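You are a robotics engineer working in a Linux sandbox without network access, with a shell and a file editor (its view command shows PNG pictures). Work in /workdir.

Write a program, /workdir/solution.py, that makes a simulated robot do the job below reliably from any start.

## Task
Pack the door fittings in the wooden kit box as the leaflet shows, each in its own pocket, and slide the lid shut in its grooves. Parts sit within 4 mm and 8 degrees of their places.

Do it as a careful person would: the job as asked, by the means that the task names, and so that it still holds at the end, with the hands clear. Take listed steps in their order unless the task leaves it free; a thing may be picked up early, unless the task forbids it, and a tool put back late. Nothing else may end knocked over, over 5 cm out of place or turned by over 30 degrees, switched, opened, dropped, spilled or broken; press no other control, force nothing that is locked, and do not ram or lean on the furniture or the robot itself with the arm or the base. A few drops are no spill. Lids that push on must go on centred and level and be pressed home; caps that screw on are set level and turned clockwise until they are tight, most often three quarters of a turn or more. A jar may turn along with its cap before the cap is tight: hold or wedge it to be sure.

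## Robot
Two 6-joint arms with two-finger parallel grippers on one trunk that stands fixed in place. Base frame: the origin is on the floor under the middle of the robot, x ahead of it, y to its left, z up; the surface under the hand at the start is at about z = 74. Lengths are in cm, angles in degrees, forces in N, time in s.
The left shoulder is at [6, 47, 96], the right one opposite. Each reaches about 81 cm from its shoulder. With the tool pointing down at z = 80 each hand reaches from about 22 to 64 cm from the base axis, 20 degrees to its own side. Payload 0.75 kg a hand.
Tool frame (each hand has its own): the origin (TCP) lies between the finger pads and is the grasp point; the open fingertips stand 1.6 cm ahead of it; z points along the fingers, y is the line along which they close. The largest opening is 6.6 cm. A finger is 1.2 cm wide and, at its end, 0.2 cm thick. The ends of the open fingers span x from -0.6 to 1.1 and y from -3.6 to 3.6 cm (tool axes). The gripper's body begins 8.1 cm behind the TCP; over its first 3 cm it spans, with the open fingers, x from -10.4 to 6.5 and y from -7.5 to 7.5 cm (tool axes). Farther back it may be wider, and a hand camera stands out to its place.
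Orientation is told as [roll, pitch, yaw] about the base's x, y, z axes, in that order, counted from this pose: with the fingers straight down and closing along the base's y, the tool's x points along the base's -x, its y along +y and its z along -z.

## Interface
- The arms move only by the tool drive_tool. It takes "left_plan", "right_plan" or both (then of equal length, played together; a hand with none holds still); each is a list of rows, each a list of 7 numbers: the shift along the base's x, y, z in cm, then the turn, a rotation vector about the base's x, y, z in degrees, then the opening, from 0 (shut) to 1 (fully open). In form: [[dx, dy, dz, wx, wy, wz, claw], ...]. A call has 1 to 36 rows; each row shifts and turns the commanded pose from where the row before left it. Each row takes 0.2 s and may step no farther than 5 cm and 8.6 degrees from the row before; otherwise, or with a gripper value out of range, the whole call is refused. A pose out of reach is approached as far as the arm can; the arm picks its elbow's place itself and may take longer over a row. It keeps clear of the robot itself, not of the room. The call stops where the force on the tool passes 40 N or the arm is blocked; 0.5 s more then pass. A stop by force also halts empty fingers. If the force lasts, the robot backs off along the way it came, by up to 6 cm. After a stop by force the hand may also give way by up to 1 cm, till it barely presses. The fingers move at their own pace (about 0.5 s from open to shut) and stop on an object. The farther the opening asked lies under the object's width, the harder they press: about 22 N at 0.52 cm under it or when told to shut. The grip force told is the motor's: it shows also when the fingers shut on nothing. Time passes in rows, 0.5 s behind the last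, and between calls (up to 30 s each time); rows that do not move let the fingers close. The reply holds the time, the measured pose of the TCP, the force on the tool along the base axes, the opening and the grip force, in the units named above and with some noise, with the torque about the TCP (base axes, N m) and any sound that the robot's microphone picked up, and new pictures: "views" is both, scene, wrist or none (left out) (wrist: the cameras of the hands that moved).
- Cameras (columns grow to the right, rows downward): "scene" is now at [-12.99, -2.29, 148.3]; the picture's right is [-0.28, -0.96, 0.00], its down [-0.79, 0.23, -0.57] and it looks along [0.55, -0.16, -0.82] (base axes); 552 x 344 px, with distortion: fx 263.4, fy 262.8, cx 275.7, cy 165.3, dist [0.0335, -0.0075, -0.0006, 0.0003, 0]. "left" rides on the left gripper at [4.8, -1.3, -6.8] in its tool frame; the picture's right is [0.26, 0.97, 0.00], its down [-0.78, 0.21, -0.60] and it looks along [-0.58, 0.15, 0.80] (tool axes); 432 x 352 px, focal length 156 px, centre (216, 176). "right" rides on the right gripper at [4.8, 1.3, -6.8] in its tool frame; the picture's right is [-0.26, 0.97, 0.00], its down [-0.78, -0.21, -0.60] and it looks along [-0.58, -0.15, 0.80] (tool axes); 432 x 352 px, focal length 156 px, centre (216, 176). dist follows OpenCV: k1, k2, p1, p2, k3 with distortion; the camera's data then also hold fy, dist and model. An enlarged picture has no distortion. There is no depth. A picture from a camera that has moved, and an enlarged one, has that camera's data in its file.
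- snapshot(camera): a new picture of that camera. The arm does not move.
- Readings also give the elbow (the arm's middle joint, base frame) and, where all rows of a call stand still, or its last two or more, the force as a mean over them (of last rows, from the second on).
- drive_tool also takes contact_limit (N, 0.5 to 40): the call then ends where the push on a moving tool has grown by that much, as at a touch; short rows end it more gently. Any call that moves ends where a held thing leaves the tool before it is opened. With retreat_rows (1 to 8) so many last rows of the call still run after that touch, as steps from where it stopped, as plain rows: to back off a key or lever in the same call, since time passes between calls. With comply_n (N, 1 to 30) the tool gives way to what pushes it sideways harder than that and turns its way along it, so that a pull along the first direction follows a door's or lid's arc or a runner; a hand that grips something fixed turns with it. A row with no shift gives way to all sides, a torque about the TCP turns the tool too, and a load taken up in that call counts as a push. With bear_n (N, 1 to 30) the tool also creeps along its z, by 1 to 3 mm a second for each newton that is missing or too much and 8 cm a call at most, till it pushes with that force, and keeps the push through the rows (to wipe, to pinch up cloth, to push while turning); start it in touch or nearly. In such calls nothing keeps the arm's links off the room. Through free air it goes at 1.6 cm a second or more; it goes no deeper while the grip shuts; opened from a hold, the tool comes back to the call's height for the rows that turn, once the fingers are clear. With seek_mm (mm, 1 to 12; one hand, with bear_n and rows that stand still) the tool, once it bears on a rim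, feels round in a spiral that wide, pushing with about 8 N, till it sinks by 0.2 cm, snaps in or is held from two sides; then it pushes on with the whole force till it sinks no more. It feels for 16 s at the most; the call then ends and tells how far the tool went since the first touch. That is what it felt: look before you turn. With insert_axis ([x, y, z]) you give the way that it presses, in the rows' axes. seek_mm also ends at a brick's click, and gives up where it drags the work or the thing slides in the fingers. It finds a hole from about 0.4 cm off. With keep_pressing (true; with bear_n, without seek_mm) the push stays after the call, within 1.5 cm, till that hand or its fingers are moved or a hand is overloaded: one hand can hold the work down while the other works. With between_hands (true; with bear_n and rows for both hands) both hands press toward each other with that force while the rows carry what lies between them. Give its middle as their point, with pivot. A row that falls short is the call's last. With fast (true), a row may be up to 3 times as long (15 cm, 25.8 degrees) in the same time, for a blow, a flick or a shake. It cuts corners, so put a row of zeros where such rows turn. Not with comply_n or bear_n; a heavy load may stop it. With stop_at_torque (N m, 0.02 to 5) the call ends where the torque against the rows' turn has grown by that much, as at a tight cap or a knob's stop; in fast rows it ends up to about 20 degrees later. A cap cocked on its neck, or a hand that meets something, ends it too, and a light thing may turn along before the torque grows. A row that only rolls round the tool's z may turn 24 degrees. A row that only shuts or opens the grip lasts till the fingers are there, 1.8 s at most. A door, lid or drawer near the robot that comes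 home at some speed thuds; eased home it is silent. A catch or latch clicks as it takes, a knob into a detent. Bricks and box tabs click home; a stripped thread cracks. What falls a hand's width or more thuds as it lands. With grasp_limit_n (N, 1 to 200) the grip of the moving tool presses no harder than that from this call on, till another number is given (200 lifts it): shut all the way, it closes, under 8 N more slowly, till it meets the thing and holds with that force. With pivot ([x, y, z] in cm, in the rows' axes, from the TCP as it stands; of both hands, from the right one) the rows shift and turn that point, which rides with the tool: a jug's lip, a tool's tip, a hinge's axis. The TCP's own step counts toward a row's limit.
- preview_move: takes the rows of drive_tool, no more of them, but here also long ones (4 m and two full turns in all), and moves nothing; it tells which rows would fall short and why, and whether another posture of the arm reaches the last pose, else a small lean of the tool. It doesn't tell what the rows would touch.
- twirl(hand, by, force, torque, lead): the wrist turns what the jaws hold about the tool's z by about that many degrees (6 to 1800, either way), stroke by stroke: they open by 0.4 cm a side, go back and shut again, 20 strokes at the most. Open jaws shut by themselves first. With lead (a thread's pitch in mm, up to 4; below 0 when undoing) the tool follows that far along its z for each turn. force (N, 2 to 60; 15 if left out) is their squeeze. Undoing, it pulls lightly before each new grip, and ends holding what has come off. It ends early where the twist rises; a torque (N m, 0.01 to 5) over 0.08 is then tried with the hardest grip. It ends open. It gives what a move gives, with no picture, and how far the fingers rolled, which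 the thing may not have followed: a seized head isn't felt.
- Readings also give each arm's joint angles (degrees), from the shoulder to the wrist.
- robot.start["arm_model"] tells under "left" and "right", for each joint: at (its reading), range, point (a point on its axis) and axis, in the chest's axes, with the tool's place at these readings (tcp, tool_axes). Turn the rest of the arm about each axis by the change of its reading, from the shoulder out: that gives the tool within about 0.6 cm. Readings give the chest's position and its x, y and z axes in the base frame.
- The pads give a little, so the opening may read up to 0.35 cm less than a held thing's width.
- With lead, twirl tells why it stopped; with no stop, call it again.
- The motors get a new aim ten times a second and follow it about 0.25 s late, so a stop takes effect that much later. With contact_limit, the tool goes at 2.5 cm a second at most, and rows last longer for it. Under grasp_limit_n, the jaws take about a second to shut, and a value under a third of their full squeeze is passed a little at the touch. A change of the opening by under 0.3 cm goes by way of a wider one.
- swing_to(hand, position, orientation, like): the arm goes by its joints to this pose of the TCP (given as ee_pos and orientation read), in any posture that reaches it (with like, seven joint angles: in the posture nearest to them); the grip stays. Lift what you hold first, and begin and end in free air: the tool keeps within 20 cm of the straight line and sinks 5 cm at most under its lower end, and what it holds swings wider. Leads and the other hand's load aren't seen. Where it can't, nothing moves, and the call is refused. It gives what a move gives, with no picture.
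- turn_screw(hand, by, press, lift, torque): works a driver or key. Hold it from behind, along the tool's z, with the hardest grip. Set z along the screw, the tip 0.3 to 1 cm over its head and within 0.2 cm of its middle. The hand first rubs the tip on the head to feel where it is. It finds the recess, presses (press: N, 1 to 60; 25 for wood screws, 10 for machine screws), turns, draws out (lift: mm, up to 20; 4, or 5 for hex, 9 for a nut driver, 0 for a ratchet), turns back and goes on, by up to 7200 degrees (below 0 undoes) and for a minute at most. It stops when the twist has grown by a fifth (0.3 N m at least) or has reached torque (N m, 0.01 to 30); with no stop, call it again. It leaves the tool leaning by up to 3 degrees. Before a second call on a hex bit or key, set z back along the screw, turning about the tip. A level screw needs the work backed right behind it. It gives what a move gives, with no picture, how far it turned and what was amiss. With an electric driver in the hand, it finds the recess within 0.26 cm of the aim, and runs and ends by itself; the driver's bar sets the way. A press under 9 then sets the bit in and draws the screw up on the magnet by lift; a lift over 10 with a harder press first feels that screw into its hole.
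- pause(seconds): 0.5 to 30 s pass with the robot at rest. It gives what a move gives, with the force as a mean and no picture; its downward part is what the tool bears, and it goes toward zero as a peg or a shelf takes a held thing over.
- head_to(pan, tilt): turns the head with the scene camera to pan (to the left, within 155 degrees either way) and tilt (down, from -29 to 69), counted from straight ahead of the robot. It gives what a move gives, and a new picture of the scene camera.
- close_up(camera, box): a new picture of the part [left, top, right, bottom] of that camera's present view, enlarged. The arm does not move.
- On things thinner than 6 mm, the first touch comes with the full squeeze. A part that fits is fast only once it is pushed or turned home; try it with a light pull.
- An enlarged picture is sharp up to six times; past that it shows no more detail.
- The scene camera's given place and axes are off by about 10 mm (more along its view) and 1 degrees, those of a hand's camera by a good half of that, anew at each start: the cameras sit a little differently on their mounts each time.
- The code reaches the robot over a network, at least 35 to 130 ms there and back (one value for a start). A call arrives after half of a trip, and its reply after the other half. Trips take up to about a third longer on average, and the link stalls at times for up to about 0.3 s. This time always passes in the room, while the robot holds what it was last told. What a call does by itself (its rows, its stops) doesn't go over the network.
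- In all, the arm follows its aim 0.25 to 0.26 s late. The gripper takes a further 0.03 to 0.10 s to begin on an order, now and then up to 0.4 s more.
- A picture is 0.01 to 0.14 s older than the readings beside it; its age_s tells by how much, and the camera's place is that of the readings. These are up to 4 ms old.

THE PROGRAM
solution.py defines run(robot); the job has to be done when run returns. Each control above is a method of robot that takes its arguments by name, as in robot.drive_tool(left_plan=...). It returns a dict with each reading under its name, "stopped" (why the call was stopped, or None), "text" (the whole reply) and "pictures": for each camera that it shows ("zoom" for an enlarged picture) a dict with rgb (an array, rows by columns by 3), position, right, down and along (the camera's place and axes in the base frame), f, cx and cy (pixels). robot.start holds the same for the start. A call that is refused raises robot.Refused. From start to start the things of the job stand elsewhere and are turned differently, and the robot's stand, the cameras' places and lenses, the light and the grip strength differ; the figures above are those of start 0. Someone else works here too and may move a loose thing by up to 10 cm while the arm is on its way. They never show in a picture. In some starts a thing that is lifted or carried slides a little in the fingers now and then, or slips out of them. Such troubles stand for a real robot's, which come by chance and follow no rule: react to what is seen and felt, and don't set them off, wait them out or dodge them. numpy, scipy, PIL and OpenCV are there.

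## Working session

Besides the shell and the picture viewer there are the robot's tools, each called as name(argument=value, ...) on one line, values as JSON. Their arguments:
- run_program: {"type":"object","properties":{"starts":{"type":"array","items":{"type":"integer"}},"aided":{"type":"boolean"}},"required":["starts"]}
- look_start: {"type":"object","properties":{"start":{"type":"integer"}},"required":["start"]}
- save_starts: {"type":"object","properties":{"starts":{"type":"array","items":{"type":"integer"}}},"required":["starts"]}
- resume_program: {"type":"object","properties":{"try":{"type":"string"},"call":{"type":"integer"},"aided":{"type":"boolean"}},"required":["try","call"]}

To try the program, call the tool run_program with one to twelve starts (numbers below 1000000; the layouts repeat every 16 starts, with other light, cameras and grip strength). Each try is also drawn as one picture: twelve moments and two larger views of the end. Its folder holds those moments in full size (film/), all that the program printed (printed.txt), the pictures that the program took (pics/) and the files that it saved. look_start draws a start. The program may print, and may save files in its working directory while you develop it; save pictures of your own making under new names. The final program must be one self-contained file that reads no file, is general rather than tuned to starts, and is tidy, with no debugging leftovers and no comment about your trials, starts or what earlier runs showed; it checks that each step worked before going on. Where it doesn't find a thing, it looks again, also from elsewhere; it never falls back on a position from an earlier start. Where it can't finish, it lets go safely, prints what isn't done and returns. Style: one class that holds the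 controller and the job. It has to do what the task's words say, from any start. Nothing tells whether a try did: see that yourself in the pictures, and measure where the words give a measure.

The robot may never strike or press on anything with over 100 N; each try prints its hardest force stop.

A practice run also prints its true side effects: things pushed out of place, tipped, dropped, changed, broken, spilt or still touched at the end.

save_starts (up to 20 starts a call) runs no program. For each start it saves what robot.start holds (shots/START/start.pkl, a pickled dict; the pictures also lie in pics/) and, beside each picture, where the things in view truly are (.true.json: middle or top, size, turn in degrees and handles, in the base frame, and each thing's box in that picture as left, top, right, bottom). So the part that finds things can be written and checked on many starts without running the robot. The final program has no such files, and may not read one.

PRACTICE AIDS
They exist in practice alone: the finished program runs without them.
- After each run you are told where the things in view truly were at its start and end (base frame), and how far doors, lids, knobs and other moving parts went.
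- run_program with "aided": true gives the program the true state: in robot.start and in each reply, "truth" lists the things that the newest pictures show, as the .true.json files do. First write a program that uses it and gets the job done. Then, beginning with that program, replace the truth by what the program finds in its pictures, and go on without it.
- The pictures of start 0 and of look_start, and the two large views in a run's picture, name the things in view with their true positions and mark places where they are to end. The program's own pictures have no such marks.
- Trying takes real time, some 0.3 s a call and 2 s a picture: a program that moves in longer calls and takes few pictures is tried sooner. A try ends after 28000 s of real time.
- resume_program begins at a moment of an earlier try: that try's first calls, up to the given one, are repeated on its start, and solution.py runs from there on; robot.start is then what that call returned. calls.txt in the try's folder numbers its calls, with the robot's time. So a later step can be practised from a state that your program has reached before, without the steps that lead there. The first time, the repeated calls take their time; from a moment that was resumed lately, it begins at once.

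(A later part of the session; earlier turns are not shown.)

```bash
cd /workdir; cat src/d_vision.py src/e_arm.py
```

```text
# ---------------------------------------------------------------- pictures

def told_pose(picture):
    left, _, right = np.linalg.svd(np.array([picture[k] for k in ('right', 'down', 'along')], float).T)
    return frame(picture['position'], left @ right)


class View:
    """A picture and its camera, whose pose has the picture's right, down and along as axes."""

    def __init__(self, picture, pose=None):
        self.picture, self.pose = picture, told_pose(picture) if pose is None else pose
        self.focal = np.array([picture['f'], picture.get('fy', picture['f'])], float)
        self.centre = np.array([picture['cx'], picture['cy']], float)
        self.dist = picture.get('dist')
        self.rgb = np.asarray(picture['rgb'], np.float32)
        self.size = np.array(self.rgb.shape[1::-1])
        red, _, blue = self.rgb.transpose(2, 0, 1)
        light = self.rgb.mean(2)
        grey = (light > np.percentile(light, 40)) & (np.abs(red - blue) < 0.3 * light)
        balance = np.median(red[grey] / blue[grey]) if grey.sum() > 500 else 1.08
        self.channels = np.dstack([light, red - balance * blue]).astype(np.float32)

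    def project(self, points):
        local = carry(inv(self.pose), points)
        xy = local[..., :2] / np.maximum(local[..., 2:], 0.05)
        if self.dist is not None:
            square = np.minimum((xy ** 2).sum(-1, keepdims=True), 4)
            xy = xy * (1 + self.dist[0] * square + self.dist[1] * square ** 2)
        return xy * self.focal + self.centre

    def rays(self, pixels):
        xy = seen = (np.asarray(pixels, float) - self.centre) / self.focal
        for _ in range(0 if self.dist is None else 4):
            square = (xy ** 2).sum(-1, keepdims=True)
            xy = seen / (1 + self.dist[0] * square + self.dist[1] * square ** 2)
        return unit(np.concatenate([xy, np.ones_like(xy[..., :1])], -1) @ self.pose[:3, :3].T)

    def on_plane(self, pixels, z):
        rays = self.rays(pixels)
        return self.pose[:3, 3] + rays * ((z - self.pose[2, 3]) / np.minimum(rays[..., 2:], -0.01))

    def inside(self, pixels, margin=0.0):
        return ((pixels > margin) & (pixels < self.size - margin)).all(-1)

    def sample(self, pixels, image=None):
        image = self.channels if image is None else image
        places = (np.asarray(pixels) - 0.5).astype(np.float32)
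        return cv2.remap(image, places[..., 0], places[..., 1], cv2.INTER_LINEAR, borderMode=cv2.BORDER_REPLICATE)

    def slopes(self, blur):
        """Changes of both channels to the right and downward, against the brightness nearby."""
        soft = cv2.GaussianBlur(self.channels, (0, 0), blur)
        size = 2 * int(1.5 * blur + 1) + 1
        scale = (cv2.dilate(soft[..., 0], np.ones((size, size))) + 6)[..., None] / (2.5 * blur + 1)
        return np.dstack([np.gradient(soft, axis=1) / scale, np.gradient(soft, axis=0) / scale])


class Outline:
    """The edge points of a shape that should show in a view, and the contrast across each."""

    def __init__(self, view, shape, pose, others, most=900):
        self.view, self.shiny = view, shape.shiny
        origin = view.pose[:3, 3]
        points, ways = carry(pose, shape.points), shape.ways @ pose[:3, :3].T
        pixels = view.project(points)
        along = view.project(points + 0.01 * ways) - pixels
        ahead = (points - origin) @ view.pose[:3, 2]
        keep = np.flatnonzero(view.inside(pixels, 3) & (ahead > 1.5)
                              & (norm(along) * ahead > 0.003 * view.focal[0]))
        pixels, across = pixels[keep], unit(along[keep]) @ np.array([[0, 1], [-1, 0]])
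        probe = np.maximum(1.4, 0.06 * view.focal[0] / ahead[keep, None]) * across
        rays = view.rays(np.vstack([pixels + k * probe for k in (-1, 1, 0, -0.35, 0.35)]))
        depth, look = cast([(shape, pose)] + list(others), origin, rays)
        before, after, _, just_before, just_after = look.reshape(5, -1, 2)
        scale = np.maximum(before[:, :1], after[:, :1]) + 0.08
        contrast, sharp = (after - before) / scale, (just_after - just_before) / scale
        shown = depth.reshape(5, -1)[2] > norm(points[keep] - origin) - 0.12
        with np.errstate(invalid='ignore'):
            good = np.flatnonzero(shown & (norm(contrast) > 0.24) & (norm(sharp - contrast) < 0.5 * norm(contrast)))
        if len(good) > most:
            good = good[np.linspace(0, len(good) - 1, most).astype(int)]
        self.index = keep[good]
        self.points, self.across, self.contrast = shape.points[self.index], across[good], contrast[good]

    def motion(self, pose):
        """The pixels of the points, and how they move with each of the six parts of a nudge."""
        pixels = self.view.project(carry(pose, self.points))
        moved = [self.view.project(carry(nudged(pose, 0.01 * step), self.points)) for step in np.eye(6)]
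        return pixels, (np.stack(moved, -1) - pixels[..., None]) / 0.01

    def agreement(self, change):
        """How well changes of the two channels, one row for each point, match the contrast expected."""
        if self.shiny:
            return np.abs(change[..., 0]) / 0.25
        way = unit(self.contrast)[:, None]
        along = (change * way).sum(-1)
        aside = np.abs(change[..., 0] * way[..., 1] - change[..., 1] * way[..., 0])
        return (along - 0.4 * aside) / np.minimum(norm(self.contrast), 0.6)[:, None]

    def scores(self, pose, steps, slopes):
        """How well each of many nudges of the pose lays the points on edges of the picture."""
        pixels, motion = self.motion(pose)
        seen = self.view.sample(pixels[:, None] + (motion @ steps.T).transpose(0, 2, 1), slopes)
        change = seen[..., :2] * self.across[:, None, :1] + seen[..., 2:] * self.across[:, None, 1:]
        return np.clip(self.agreement(change), -0.2, 0.7).sum(0)

    def search(self, pixels, reach):
        """For each point, the way across to the best edge within reach pixels, and its strength."""
        offsets = np.arange(-2 * np.ceil(reach) - 3, 2 * np.ceil(reach) + 4) / 2
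        line = pixels[:, None] + offsets[:, None] * self.across[:, None]
        side = 0.8 * self.across[:, None, ::-1] * [1, -1]
        profile = (self.view.sample(line) + self.view.sample(line + side) + self.view.sample(line - side)) / 3
        change = (profile[:, 4:] - profile[:, :-4]) / (profile[..., 0].max(1) + 6)[:, None, None]
        match = self.agreement(change)
        before, middle, after = match[:, :-2], match[:, 1:-1], match[:, 2:]
        offsets = offsets[3:-3]
        merit = np.sqrt(np.clip(middle, 0, 1)) * np.exp(-0.6 * (offsets / reach) ** 2)
        merit[(middle < before) | (middle < after)] = 0
        each, best = np.arange(len(pixels)), merit.argmax(1)
        before, middle, after = before[each, best], middle[each, best], after[each, best]
        fine = np.clip(0.25 * (after - before) / np.maximum(2 * middle - before - after, 1e-6), -0.25, 0.25)
        return offsets[best] + fine, np.where(merit[each, best] > 0, np.clip(middle, 0, 1), 0)


class Fit:
    """The pose of a shape that best lays its edges on those in the views.

    spread holds the standard deviations of the guess, as a nudge, or a matrix whose columns are
    independent nudges. Afterwards share is the part of the expected edge points that were found,
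    and information the inverse covariance that the pictures alone give.
    """

    def __init__(self, views, shape, guess, spread, others=(), start=None, sweep=True):
        self.views, self.shape, self.others, self.guess = views, shape, others, guess
        self.spread = np.diag(spread) if np.ndim(spread) == 1 else spread
        self.pose = guess if start is None else start
        self.share, self.found, self.information = 0.0, 0, np.zeros((6, 6))
        if sweep:
            self.sweep()
        self.refine()

    def outlines(self, most):
        outlines = [Outline(view, self.shape, self.pose, self.others, most) for view in self.views]
        return [outline for outline in outlines if len(outline.points) > 3]

    def sweep(self):
        """Draws poses about the guess, in rounds that narrow, and keeps the best."""
        random = np.random.default_rng(0)
        centres, width = np.zeros((1, 6)), 1.2
        outlines = self.outlines(220)
        if not outlines:
            return
        motions = [outline.motion(self.pose)[1] @ self.spread for outline in outlines]
        travel = [np.sqrt((motion ** 2).sum((1, 2)).mean()) for motion in motions]
        stiffness = sum(np.einsum('nij,nik->jk', m, m) / len(m) / t ** 2 for m, t in zip(motions, travel))
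        strengths, ways = np.linalg.eigh(stiffness / len(motions))
        for _ in range(7):
            sizes = np.minimum(width / np.sqrt(np.maximum(strengths / strengths[-1], 1e-6)), 1.1)
            draws = centres[np.arange(1200) % len(centres)] + (random.normal(size=(1200, 6)) * sizes) @ ways.T
            draws[:len(centres)] = centres
            blurs = [np.clip(0.25 * width * t, 1.0, 6.0) for t in travel]
            merit = sum(o.scores(self.pose, draws @ self.spread.T, o.view.slopes(blur))
                        for o, blur in zip(outlines, blurs))
            merit -= 0.002 * sum(len(o.points) for o in outlines) * (draws ** 2).sum(1)
            centres = draws[np.argsort(-merit)[:10]]
            if width * max(travel) < 2.5:
                break
            width *= 0.45
        self.pose = nudged(self.pose, self.spread @ centres[0])

    def refine(self):
        prior = np.linalg.inv(self.spread @ self.spread.T + 1e-10 * np.eye(6))
        for round_, reach in enumerate((6, 4, 4, 3, 3, 2, 2)):
            if round_ % 3 == 0:
                outlines = self.outlines(900)
            if not outlines:
                self.share, self.found = 0.0, 0
                return
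            rows, offsets, strengths = [], [], []
            for outline in outlines:
                pixels, motion = outline.motion(self.pose)
                offset, strength = outline.search(pixels, reach)
                rows.append(np.einsum('ni,nij->nj', outline.across, motion))
                offsets.append(offset)
                strengths.append(strength)
            rows, offsets, strengths = np.vstack(rows), np.concatenate(offsets), np.concatenate(strengths)
            trust = np.clip((strengths - 0.12) / 0.3, 0, 1)
            step = np.zeros(6)
            for _ in range(4):
                miss = offsets - rows @ step
                weights = trust / (1 + (miss / (0.3 * reach)) ** 2) ** 2
                self.information = (rows.T * weights) @ rows
                step = np.linalg.solve(self.information + prior,
                                       (rows.T * weights) @ offsets + prior @ gap(self.guess, self.pose))
            self.pose = nudged(self.pose, step)
        self.found = int(((np.abs(miss) < 1.2) & (strengths > 0.2)).sum())
        self.share = self.found / len(miss)
        self.misses, self.weights, self.last = miss, weights, outlines


# ---------------------------------------------------------------- arms

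STILL = np.array([0.025, 0.05, 0.07, 0.1, 0.08, 0.15])


def spins(axis, angles):
    """Turns about one of the three axes, for an array of angles."""
    cos, sin = np.cos(np.radians(angles)), np.sin(np.radians(angles))
    i, j = (axis + 1) % 3, (axis + 2) % 3
    turns = np.zeros(np.shape(angles) + (3, 3))
    turns[..., axis, axis] = 1
    turns[..., i, i], turns[..., i, j], turns[..., j, i], turns[..., j, j] = cos, -sin, sin, cos
    return turns


class Arm:
    """The geometry of an arm, its state, and what has been learned of its errors.

    Its joints are the bearing, the rise of the upper arm, the bend of the elbow, and the roll,
    bend and roll of the wrist. The true joints are the read ones plus offsets. A joint moves only
    when its aim leads it by sag plus or minus play, which is how the friction shows.
    """
    TOOL = np.array([[0.0, 0, 1], [0, 1, 0], [-1, 0, 0]])
    DOWN = np.diag([-1.0, 1, -1])

    def __init__(self, side, start):
        model = start['arm_model'][side]
        points = np.array(model['point'])
        self.side, self.sign = side, 1 if side == 'left' else -1
        self.shoulder = points[1] + start['chest position']
        self.upper, self.fore = norm(points[3] - points[1]), norm(points[5] - points[3])
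        self.hand = norm(model['tcp'] - points[5])
        self.offsets = np.zeros(6)
        self.read(start)
        self.lowest_rise = self.joints[1] - (model['range'][1][1] - model['at'][1])
        self.aim, self.claw = self.joints + self.sag(self.joints), 1.0
        self.load, self.held = None, None
        self.told_mount = inv(self.pose) @ told_pose(start['pictures'][side])
        self.mount = self.told_mount

    def read(self, reply):
        axes = Rotation.from_euler('xyz', reply[self.side + '_orientation'], degrees=True).as_matrix()
        self.joints = self.inverse(frame(reply[self.side + '_ee_pos'], axes @ self.DOWN))
        self.opening = reply[self.side + '_opening']

    @property
    def pose(self):
        return self.forward(self.joints + self.offsets)

    @property
    def camera(self):
        return self.pose @ self.mount

    def skin(self, tool):
        """Points on the hand and on what it holds, with the tool at a pose."""
        load = [] if self.load is None else [carry(self.held, self.load.kind.shape.corners)]
        return carry(tool, np.vstack([hand_at(self.opening)] + load))

    def forward(self, joints):
        bearing, rise, elbow, roll, bend, spin = np.moveaxis(joints, -1, 0)
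        upper, fore = spins(2, bearing) @ spins(1, -rise), spins(2, bearing) @ spins(1, elbow - rise)
        hand = fore @ spins(0, roll) @ spins(1, bend) @ spins(0, spin)
        poses = np.tile(np.eye(4), np.shape(bearing) + (1, 1))
        poses[..., :3, :3] = hand @ self.TOOL
        poses[..., :3, 3] = (self.shoulder + self.upper * upper[..., 0] + self.fore * fore[..., 0]
                             + self.hand * hand[..., 0])
        return poses

    def inverse(self, poses):
        """The joints for tool poses; a pose out of reach gives a straight elbow."""
        wrist = poses[..., :3, 3] - self.hand * poses[..., :3, 2] - self.shoulder
        bearing = np.degrees(np.arctan2(wrist[..., 1], wrist[..., 0]))
        elbow = np.arccos(np.clip((norm(wrist) ** 2 - self.upper ** 2 - self.fore ** 2)
                                  / (2 * self.upper * self.fore), -1, 1))
        rise = np.degrees(np.arctan2(wrist[..., 2], norm(wrist[..., :2]))
                          + np.arctan2(self.fore * np.sin(elbow), self.upper + self.fore * np.cos(elbow)))
        fore = spins(2, bearing) @ spins(1, np.degrees(elbow) - rise)
        hand = np.swapaxes(fore, -1, -2) @ poses[..., :3, :3] @ self.TOOL.T
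        rest = np.degrees([elbow, np.arctan2(hand[..., 1, 0], -hand[..., 2, 0]),
                           np.arccos(np.clip(hand[..., 0, 0], -1, 1)),
                           np.arctan2(hand[..., 0, 1], hand[..., 0, 2])])
        return np.stack([bearing, rise, *rest], -1)

    def strain(self, poses):
        """Zero for poses well within reach, one at the border of what may be asked, more beyond."""
        _, rise, elbow, roll, bend, spin = np.moveaxis(self.inverse(poses), -1, 0)
        return np.max([0 * rise, (45 - elbow) / 23, (elbow - 135) / 15, (self.lowest_rise + 7.3 - rise) / 6,
                       (np.abs(roll) - 50) / 50, (35 - bend) / 23, (bend - 108) / 12,
                       (np.abs(spin) - 140) / 25], axis=0)

    def raised(self, pose, height):
        """The pose lifted to at least a height, and drawn in as far as the reach asks."""
        pose = shifted(pose, UP * max(height - pose[2, 3], 0))
        wrist = pose[:3, 3] - self.hand * pose[:3, 2] - self.shoulder
        reach = np.sqrt((0.982 * (self.upper + self.fore)) ** 2 - wrist[2] ** 2)
        return shifted(pose, unit(wrist * [1, 1, 0]) * min(reach - norm(wrist[:2]), 0))

    @staticmethod
    def sag(joints):
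        upper, fore = np.cos(np.radians([joints[1], joints[1] - joints[2]]))
        return np.array([0, 1.1 * upper + 0.45 * fore, -0.45 * fore, 0, 0, 0])

    @staticmethod
    def play(joints):
        return np.array([0.11, 0.85 + 0.35 * np.cos(np.radians(joints[1])), 0.42, 0.16, 0.18, 0.15])

    def reckon_aim(self, ways):
        """Infers the aim, which drifts, from where the free joints rest after being pushed the given ways."""
        middle, play = self.joints + self.sag(self.joints), self.play(self.joints)
        self.aim = np.where(ways, middle + ways * play, np.clip(self.aim, middle - play, middle + play))


def tool_axes(yaw, lean=0.0):
    """The tool pointing down, turned by yaw; a lean above zero tips the hand towards its camera."""
    return rot((0, 0, yaw)) @ rot((0, -lean, 0)) @ Arm.DOWN


class Calibration:
    """Finds the joint offsets and camera mounts of both arms from their sights of things on the table."""
    PRIOR = np.array([1.2, 1.2, 1.2, 2.0, 2.0, 2.0, 0.6, 0.6, 0.6, 0.7, 0.7, 0.7])
    NOISE = np.array([0.03, 0.03, 0.04, 0.12, 0.12, 0.12])
    FINGER_NOISE = np.array([0.05, 0.04, 0.07, 0.35, 0.35, 0.15])

    def __init__(self, arms):
        self.arms = arms
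        self.errors = np.zeros((len(arms), 12))
        self.marks, self.sights, self.mount_sights = [], [], []

    def mark(self, pose):
        """Starts a landmark, a thing that stays where it is for a while."""
        self.marks.append([pose[0, 3], pose[1, 3], yaw_of(pose)])
        return len(self.marks) - 1

    def place(self, mark):
        x, y, yaw = self.marks[mark]
        return flat(x, y, TABLE_Z, yaw)

    def add(self, arm, mark, fit):
        doubt = 4 * np.linalg.inv(fit.information + 1e-3 * np.eye(6))
        lever = np.eye(6)
        lever[:3, 3:] = np.radians(np.cross(np.eye(3), arm.pose[:3, 3] - fit.pose[:3, 3])).T
        doubt = lever @ doubt @ lever.T + np.diag(self.NOISE ** 2)
        self.sights.append((self.arms.index(arm), mark, arm.joints, inv(fit.pose) @ arm.camera,
                            np.linalg.inv(np.linalg.cholesky(doubt))))

    def add_fingers(self, arm, fit):
        self.mount_sights.append((arm, inv(fit.pose) @ arm.camera, np.diag(1 / self.FINGER_NOISE)))

    def misses(self, values):
        errors, marks = values[:self.errors.size].reshape(self.errors.shape), values[self.errors.size:].reshape(-1, 3)
        which, mark, joints, cameras, weights = (np.array(column) for column in zip(*self.sights))
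        places = np.array([flat(x, y, TABLE_Z, yaw) for x, y, yaw in marks])
        misses = [(errors / self.PRIOR).ravel(), (marks - self.marks).ravel() / 20]
        for index, arm in enumerate(self.arms):
            mount, own = nudged(arm.told_mount, errors[index, 6:]), which == index
            misses += [weight @ gap(seen, mount) for other, seen, weight in self.mount_sights if other is arm]
            if own.any():
                seen = places[mark[own]] @ cameras[own] @ inv(mount)
                reckoned = arm.forward(joints[own] + errors[index, :6])
                turn = Rotation.from_matrix(seen[:, :3, :3] @ reckoned[:, :3, :3].transpose(0, 2, 1))
                steps = np.c_[seen[:, :3, 3] - reckoned[:, :3, 3], np.degrees(turn.as_rotvec())]
                misses.append(np.einsum('nij,nj->ni', weights[own], steps).ravel())
        return np.concatenate(misses)

    def solve(self):
        start = np.r_[self.errors.ravel(), np.ravel(self.marks)]
        rough = least_squares(self.misses, start, loss='soft_l1', f_scale=2.5, max_nfev=15)
        self.errors = rough.x[:self.errors.size].reshape(self.errors.shape)
        self.marks = rough.x[self.errors.size:].reshape(-1, 3).tolist()
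        for arm, errors in zip(self.arms, self.errors):
            arm.offsets, arm.mount = errors[:6], nudged(arm.told_mount, errors[6:])
```

```bash
cd /workdir; cat src/f_planning.py src/g_finding.py src/h_control.py src/i_survey.py
```

```text
# ---------------------------------------------------------------- planning

class Chart:
    """Values on a grid of the table; rows run along x and columns along y."""

    def __init__(self, low, high, cell, value):
        self.low, self.cell = np.array(low, float), cell
        self.values = np.full(np.ceil((np.array(high) - self.low) / cell).astype(int), value, np.float32)

    def cells(self, points):
        cells = ((np.asarray(points)[..., :2] - self.low) / self.cell).astype(int)
        return tuple(np.clip(cells[..., k], 0, self.values.shape[k] - 1) for k in (0, 1))

    def at(self, points):
        return self.values[self.cells(points)]

    def spots(self):
        return self.low + self.cell * (np.moveaxis(np.indices(self.values.shape), 0, -1) + 0.5)


class Ground(Chart):
    """The heights of all that stands round a place, to tell how much room a hand would have."""
    MARGINS = np.array([0.1, 0.25, 0.45, 0.7, 1.1])

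    def __init__(self, things, clutter, middle, half=20.0, cell=0.1):
        super().__init__(middle[:2] - half, middle[:2] + half, cell, 0)
        spots = self.spots()
        self.values[:] = clutter.at(spots)
        for thing in things:
            for piece in thing.kind.shape.pieces:
                rows, columns = self.cells(carry(thing.pose, piece.corners))
                part = np.s_[rows.min():rows.max() + 1, columns.min():columns.max() + 1]
                tops = piece.tops(thing.pose, spots[part].reshape(-1, 2))
                self.values[part] = np.maximum(self.values[part], tops.reshape(spots[part].shape[:2]))
        self.grown = [cv2.dilate(self.values, cv2.getStructuringElement(cv2.MORPH_ELLIPSE, (size, size)))
                      for size in 2 * np.round(self.MARGINS / cell).astype(int) + 1]

    def room(self, tools, openings):
        """The margin that the hand keeps at each of many poses; zero where it would hit something."""
        points = hand_at(openings) @ tools[:, :3, :3].transpose(0, 2, 1) + tools[:, None, :3, 3]
        cells, room = self.cells(points), np.zeros(len(tools))
        for margin, heights in zip(self.MARGINS, self.grown):
            room[(points[..., 2] > heights[cells] - 0.2).all(1)] = margin
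        return room

    def lift(self, points):
        """How far points must rise to clear everything below and beside them."""
        return (self.grown[-1][self.cells(points)] - points[:, 2]).max()


class Site:
    """Places where a thing may be, and what each grip would cost there with each arm.

    poses holds one row for each place, of poses that all count as the same.
    """

    def __init__(self, arms, poses, grips, widths, ground, fussy=1.0):
        tools = poses[:, :, None] @ grips
        tilt = np.degrees(np.arccos(np.clip(-tools[..., 2, 2], -1, 1)))
        roll = np.degrees(np.arcsin(np.abs(tools[..., 2, 1])))
        usable = (tilt < 62) & (roll < 38)
        strains = np.full((len(arms),) + usable.shape, np.inf)
        strains[:, usable] = [arm.strain(tools[usable]) for arm in arms]
        usable &= strains.min(0) < 1
        rooms = np.zeros(usable.shape)
        rooms[usable] = ground.room(tools[usable], np.broadcast_to(widths, usable.shape)[usable] + SLACK)
        alike = np.array([np.einsum('...ij,ij', tools[..., :3, :3], arm.pose[:3, :3]) for arm in arms])
        costs = (4 * strains ** 2 + 0.2 * (3 - alike) + fussy * (tilt / 25) ** 2 + (roll / 18) ** 2
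                 + 0.6 / np.maximum(rooms, 0.01) - 0.5)
        costs[(strains >= 1) | (rooms == 0)] = np.inf
        self.poses, self.widths, self.rooms = poses, widths, rooms
        self.choices, self.costs = costs.argmin(2), costs.min(2)

    def pose(self, arm, place, grip):
        return self.poses[place, self.choices[arm, place, grip]]

    def room(self, arm, place, grip):
        return self.rooms[place, self.choices[arm, place, grip], grip]


class Move:
    """The first leg of the cheapest way from a start to an end, by way of stages where a thing is gripped anew."""
    REGRIP = 7.0

    def __init__(self, arms, kind, start, end, stages=()):
        sites = [end] + list(stages)
        costs = np.concatenate([site.costs for site in sites], 1)
        places = [(site, place) for site in sites for place in range(len(site.poses))]
        staged = np.array([site is not end for site, _ in places])
        onward = np.where(staged, np.inf, 0.0)
        for _ in range(4 if stages else 0):
            by_grip = (costs + onward[:, None]).min(1, keepdims=True) + kind.costs
            onward = np.where(staged, (costs + by_grip).min((0, 2)) + self.REGRIP, 0.0)
        total = start.costs + kind.costs + costs + onward[:, None]
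        arm, place, grip = np.unravel_index(total.argmin(), total.shape)
        site, place = places[place]
        self.cost, self.arm, self.final = total.min(), arms[arm], site is end
        self.grip, self.width = kind.grips[grip], kind.widths[grip]
        self.start, self.goal = start.pose(arm, 0, grip), site.pose(arm, place, grip)
        spare = start.room(arm, 0, grip) * (0.4 if abs((self.start @ self.grip)[2, 1]) > 0.1 else 1.0)
        self.opening = min(start.widths[grip] + SLACK + spare, 6.6)


# ---------------------------------------------------------------- finding things from above

GREY, DARK, WHITE, WOOD, YELLOW, RED, BLUE = range(7)


def colour_of(light, warmth):
    """Sorts brightness and warmth, both against the table's, into a few colours."""
    tint = warmth / (light + 0.08)
    return np.select([tint > 0.85, tint > 0.3, tint < -0.3, light < 0.6, light > 1.3],
                     [YELLOW, WOOD, BLUE, DARK, WHITE], GREY)


def blurred(values, weights, size):
    """The weighted mean of values round each cell."""
    step = max(1, int(size / 2))
    small = [cv2.GaussianBlur(cv2.resize(np.float32(part), None, fx=1 / step, fy=1 / step,
                                         interpolation=cv2.INTER_AREA), (0, 0), size / step)
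             for part in (values * weights[..., None], weights)]
    mean = (small[0] + 1e-7 * values[weights > 0].mean(0)) / (small[1][..., None] + 1e-7)
    return cv2.resize(np.float32(mean), weights.shape[::-1], interpolation=cv2.INTER_LINEAR)


def grown(mask, cells):
    disk = cv2.getStructuringElement(cv2.MORPH_ELLIPSE, (2 * abs(cells) + 1,) * 2)
    return (cv2.dilate if cells > 0 else cv2.erode)(mask.astype(np.uint8), disk) > 0


class TopView(Chart):
    """A picture laid on the table's plane. Its values are colours, judged against the table nearby."""

    def __init__(self, view, low, high, cell, whole=None):
        super().__init__(low, high, cell, 0)
        self.view, self.origin = view, view.pose[:3, 3]
        self.points = np.dstack([self.spots(), np.full(self.values.shape, TABLE_Z)])
        pixels = view.project(self.points)
        self.shown = view.inside(pixels, 1)
        self.rgb = view.sample(pixels, cv2.GaussianBlur(view.rgb, (0, 0), max(0.5, 3 * cell))) + 1
        if whole is None:
            self.find_table()
        else:
            cells = whole.cells(self.points)
            self.table, self.shade = whole.table[cells], whole.shade[cells]
            self.sort()

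    def sort(self):
        red, green, blue = np.moveaxis(self.rgb / self.shade, -1, 0)
        self.light = (red + green + blue) / 3
        self.values = colour_of(self.light, red - blue)
        self.values[(self.values >= WOOD) & (red > 2.1 * green)] = RED
        self.plain = (self.values == GREY) & (np.abs(np.log(self.light)) < 0.17) & self.shown

    def find_table(self):
        """Spreads out from the commonest grey in the middle, following the light, to find the bare table."""
        x, y, _ = np.moveaxis(self.points, -1, 0)
        middle = (np.abs(x - 48) < 18) & (np.abs(y + 5) < 38) & self.shown
        grey = middle & (np.ptp(self.rgb, axis=2) < 0.3 * self.rgb.mean(2))
        self.shade = np.median(self.rgb[grey], axis=0)
        for _ in range(8):
            self.sort()
            line = grown(self.values == YELLOW, 2) & (self.light > 0.6)
            labels = ndimage.label(grown(self.plain | line, -1))[0]
            self.bare = grown(labels == np.argmax(np.bincount(labels[middle])[1:]) + 1, 1)
            self.shade = blurred(self.rgb, self.bare & ~line, 3.5 / self.cell)
        hull = cv2.convexHull(np.argwhere(self.bare)[:, ::-1].astype(np.int32))
        self.table = cv2.fillConvexPoly(np.zeros(x.shape, np.uint8), hull, 1) > 0

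    def render(self, scene, window=np.s_[:, :]):
        """Where the things of a scene would show, and in which colours."""
        rays = unit(self.points[window] - self.origin)
        depth, look = cast(scene, self.origin, rays.reshape(-1, 3))
        return np.isfinite(depth).reshape(rays.shape[:2]), colour_of(*look.T).reshape(rays.shape[:2])

    def window(self, shape, pose, margin):
        """The cells that a thing may cover."""
        corners = carry(pose, shape.corners) - self.origin
        shadow = self.origin + corners * (TABLE_Z - self.origin[2]) / corners[:, 2:]
        rows, columns = self.cells(np.array([shadow.min(0) - margin, shadow.max(0) + margin]))
        return np.s_[rows[0]:rows[1] + 1, columns[0]:columns[1] + 1]

    def cover(self, things):
        """Where things show, and their colours."""
        covered, colours = np.zeros(self.values.shape, bool), np.full(self.values.shape, GREY)
        for thing in sorted(things, key=lambda thing: -norm(thing.place - self.origin)):
            window = self.window(thing.kind.shape, thing.pose, 0.2)
            shown, colour = self.render([(thing.kind.shape, thing.pose)], window)
            covered[window] |= shown
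            colours[window][shown] = colour[shown]
        return covered, colours

    def evidence(self, kind, unknown):
        """For each colour that a thing may have, how far each cell speaks for it."""
        colours = self.values
        if kind.shape.shiny:
            odd = np.abs(np.log(self.light)) > 0.13
            signs = np.where(np.isin(colours, (GREY, WHITE)), np.where(odd, 1.0, -0.3), -0.4)
            layers = {GREY: signs, WHITE: signs}
        else:
            layers = {GREY: np.where(np.isin(colours, (GREY, WHITE)), 0.0, -0.7)}
            for colour, akin in ((DARK, ()), (WHITE, ()), (WOOD, (RED, YELLOW)), (YELLOW, (RED, WOOD, DARK))):
                layers[colour] = np.where(colours == colour, 1.0, np.where(np.isin(colours, akin), 0.1, -1.0))
            layers[YELLOW][colours == RED] = 1.0 if kind is STOP else -1.0
        return {colour: np.float32(np.where(unknown, 0, layer)) for colour, layer in layers.items()}

    def match(self, kind, pose, layers, window):
        """Slides a thing's likeness over a window. Returns the best score, its share of the most, and the pose."""
        own = self.window(kind.shape, pose, 5 * self.cell)
        shown, colours = self.render([(kind.shape, pose)], own)
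        masks = {colour: shown & (colours == colour) for colour in layers}
        main = max(masks, key=lambda colour: masks[colour].sum() * (colour != GREY))
        ring = grown(shown, 4) & ~grown(shown, 2)
        rows, columns = (slice(max(part.start - size, 0), part.stop + size) for part, size in zip(window, shown.shape))
        scores = -0.5 * cv2.filter2D(np.maximum(layers[main][rows, columns], 0), -1, np.float32(ring))
        for colour, mask in masks.items():
            if mask.any():
                scores += cv2.filter2D(layers[colour][rows, columns], -1, np.float32(mask))
        scores = scores[window[0].start - rows.start:window[0].stop - rows.start,
                        window[1].start - columns.start:window[1].stop - columns.start]
        best = np.unravel_index(scores.argmax(), scores.shape)
        shift = [self.cell * (part.start + at - home.start - size // 2)
                 for part, at, home, size in zip(window, best, own, shown.shape)]
        most = (shown & ((colours != GREY) | kind.shape.shiny)).sum()
        return scores[best] * self.cell ** 2, scores[best] / max(most, 1), shifted(pose, (*shift, 0))


# ---------------------------------------------------------------- the controller and the job

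class Trouble(Exception):
    """A step did not go as it should."""


def eased(length, pace):
    """The parts of a way that are done after each row, with a gentle start and a gentler end."""
    done = [0.0]
    while done[-1] < length:
        done.append(done[-1] + min(pace, 0.4 * pace + done[-1], 0.55 * (length - done[-1]) + 0.06 * pace))
    return np.minimum(np.array(done[1:] or [1.0]) / max(length, 1e-9), 1.0)


class KitPacker:
    """Drives the robot through the job."""
    SAFE_Z = TABLE_Z + BOX_TOP + 1.6

    def __init__(self, robot):
        self.robot = robot
        self.left, self.right = self.arms = [Arm(side, robot.start) for side in ('left', 'right')]
        self.calibration = Calibration(self.arms)
        self.box = self.lid = self.clutter = self.bare = self.picture = None
        self.things, self.scene_error = [], np.eye(4)

    # ------------------------------------------------------------ moving

    def send(self, arm, aims, look=False, **options):
        """Leads the arm's aim through rows of joints. Returns the robot's last reply."""
        rows, poses = [], arm.forward(np.vstack([arm.aim, aims]))
        for here, there in zip(poses, poses[1:]):
            step = gap(there, here)
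            parts = int(max(norm(step[:3]) / 4.95, norm(step[3:]) / 8.5)) + 1
            rows += [[*map(float, step / parts), arm.claw]] * parts
        arm.aim = aims[-1]
        for first in range(0, len(rows), 36):
            views = 'wrist' if look and first + 36 >= len(rows) else 'none'
            reply = self.robot.drive_tool(**{arm.side + '_plan': rows[first:first + 36]}, views=views, **options)
            for each in self.arms:
                each.read(reply)
            if reply['stopped']:
                arm.aim = arm.joints + arm.sag(arm.joints)
                break
        self.picture = reply['pictures'].get(arm.side)
        return reply

    def follow(self, arm, path, free=True, opening=None, **options):
        """Takes the true joints along a path, leading each by its friction.

        Unless the way is free, something may hold the tool back. The jaws go to a new opening first.
        """
        left_at, ways, aims = arm.joints, np.zeros(6), []
        if opening is not None and abs(opening - 6.6 * arm.claw) > 0.05:
            arm.claw, aims = min(opening / 6.6, 1.0), [arm.aim] * 3
        for joints in path - arm.offsets:
            moving = np.abs(joints - left_at) > STILL
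            ways = np.where(moving, np.sign(joints - left_at), ways)
            left_at = np.where(moving, joints, left_at)
            aims.append(joints + arm.sag(joints) + ways * arm.play(joints))
        start = arm.joints
        stopped = self.send(arm, np.array(aims), **options)['stopped']
        if stopped:
            raise Trouble(stopped)
        if free:
            arm.reckon_aim(np.where(np.abs(arm.joints - start) > STILL, ways, 0))

    def line(self, arm, goal, pace=3.0, start=None):
        """True joints along the straight way of the tool to a pose."""
        start = arm.pose if start is None else start
        step = gap(goal, start)
        parts = eased(max(norm(step[:3]), 0.56 * norm(step[3:])), pace)
        return arm.inverse(np.array([arm.raised(nudged(start, part * step), 0) for part in parts]))

    def arc(self, arm, goal, start):
        """True joints along the way on which they all turn evenly and the tool does not dip."""
        ends = arm.inverse(np.array([start, goal]))
        sketch = arm.forward(ends[0] + np.outer(np.linspace(0, 1, 13), ends[1] - ends[0]))
        steps = np.array([gap(b, a) for a, b in zip(sketch, sketch[1:])])
        parts = eased(12 * max(norm(steps[:, :3]).max(), 0.56 * norm(steps[:, 3:]).max()), 4.3)
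        poses = arm.forward(ends[0] + np.outer(parts, ends[1] - ends[0]))
        poses[:, 2, 3] = start[2, 3] + parts * (goal[2, 3] - start[2, 3])
        return arm.inverse(np.array([arm.raised(pose, 0) for pose in poses]))

    def aloft(self, arm, pose):
        """A tool pose raised till the hand and its load clear all that stands on the table."""
        return shifted(pose, UP * max(self.SAFE_Z - arm.skin(pose)[:, 2].min(), 0))

    def travel(self, arm, goal, **options):
        """Takes the tool up, over and down to a pose."""
        start, over = self.aloft(arm, arm.pose), self.aloft(arm, goal)
        legs = [self.line(arm, start)] if start[2, 3] > arm.pose[2, 3] + 0.3 else []
        legs.append(self.arc(arm, arm.raised(over, 0), arm.raised(start, 0)))
        if over[2, 3] > goal[2, 3] + 0.01:
            legs.append(self.line(arm, goal, start=over))
        self.follow(arm, np.vstack(legs), **options)

    def settle(self, arm, goal, within):
        """Corrects small misses of a pose, till they are within those given for the tool's axes or it is held up."""
        above = np.inf
        for _ in range(3):
            miss = gap(goal, arm.pose)
            if (np.abs(miss[:3] @ goal[:3, :3]) < within).all() or miss[2] < -0.8:
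                return
            if 0.1 < 0.7 * above < -miss[2]:
                return
            above = -miss[2] if miss[2] < -0.1 else np.inf
            self.follow(arm, self.line(arm, goal, 1.5))

    def set_opening(self, arm, opening):
        """Moves the jaws while the arm pushes in no direction."""
        arm.claw = float(np.clip(opening / 6.6, 0, 1))
        return self.send(arm, np.array([arm.joints + arm.sag(arm.joints)] * 2))

    def park(self, arm):
        """Takes a hand out of the way, and out of the scene camera's view of the table."""
        place = (20, 48, 106) if arm is self.left else (9, -88, 103)
        if norm(arm.pose[:3, 3] - place) > 4:
            self.travel(arm, frame(place, tool_axes(heading(place - arm.shoulder))))

    # ------------------------------------------------------------ looking

    def look(self, arm):
        """The hand camera's view, from the picture that came with the last move or from a new one."""
        if self.picture is None:
            self.send(arm, np.array([arm.aim]), look=True)
        picture, self.picture = self.picture, None
        return View(picture, arm.camera)

    def look_closer(self, arm, wide, point, zoom):
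        """An enlarged picture around a point of a wide view."""
        half = wide.size / (2 * zoom)
        middle = np.clip(wide.project(point), half, wide.size - half)
        box = [int(round(edge)) for edge in np.r_[middle - half, middle + half]]
        return View(self.robot.close_up(camera=arm.side, box=box)['pictures']['zoom'], wide.pose)

    def backdrop(self, arm, thing, correction=np.eye(4)):
        """The shapes and poses of all that may hide a thing from a hand camera, or stand behind it."""
        scene = [(other.kind.shape, correction @ other.pose) for other in self.things
                 if other is not thing and other is not arm.load and norm(other.place - thing.place) < 26]
        if arm.load not in (None, thing):
            scene.append((arm.load.kind.shape, arm.pose @ arm.held))
        return scene + [(fingers_shape(arm.opening), arm.pose)]

    def overview(self, pan=0):
        """A sharp view of the work table, pieced together from enlarged pictures of the scene camera."""
        picture = self.robot.head_to(pan=pan, tilt=50)['pictures']['scene']
        wide = View(picture)
        pixels = np.clip(wide.project(block(22, 80, -54, 50, TABLE_Z, TABLE_Z + 4)), 0, wide.size)
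        (left, top), (right, bottom) = pixels.min(0), pixels.max(0)
        focal, size = 3 * wide.focal[0], 3 * wide.size
        grid = (np.moveaxis(np.indices(size[::-1])[::-1], 0, -1) + 0.5 - size / 2) / focal
        points = carry(wide.pose, np.dstack([grid, np.ones(size[::-1])]))
        soft = wide.sample(wide.project(points), wide.rgb)
        rgb = soft.copy()
        columns, rows = np.linspace(left, right, 3), np.linspace(top, bottom, 3)
        for x0, x1 in zip(columns, columns[1:]):
            for y0, y1 in zip(rows, rows[1:]):
                box = np.clip([x0 - 3, y0 - 3, x1 + 3, y1 + 3], 0, np.tile(wide.size, 2))
                reply = self.robot.close_up(camera='scene', box=[int(edge) for edge in box])
                tile = View(reply['pictures']['zoom'], wide.pose)
                pixels = grid * tile.focal + tile.centre
                shown = tile.inside(pixels, 2)
                sharp = tile.sample(pixels, tile.rgb)
                rgb[shown] = (sharp * blurred(soft, shown, 30) / (blurred(sharp, shown, 30) + 0.1))[shown]
        return View({'rgb': rgb, 'f': focal, 'cx': size[0] / 2, 'cy': size[1] / 2}, wide.pose @ self.scene_error)
```

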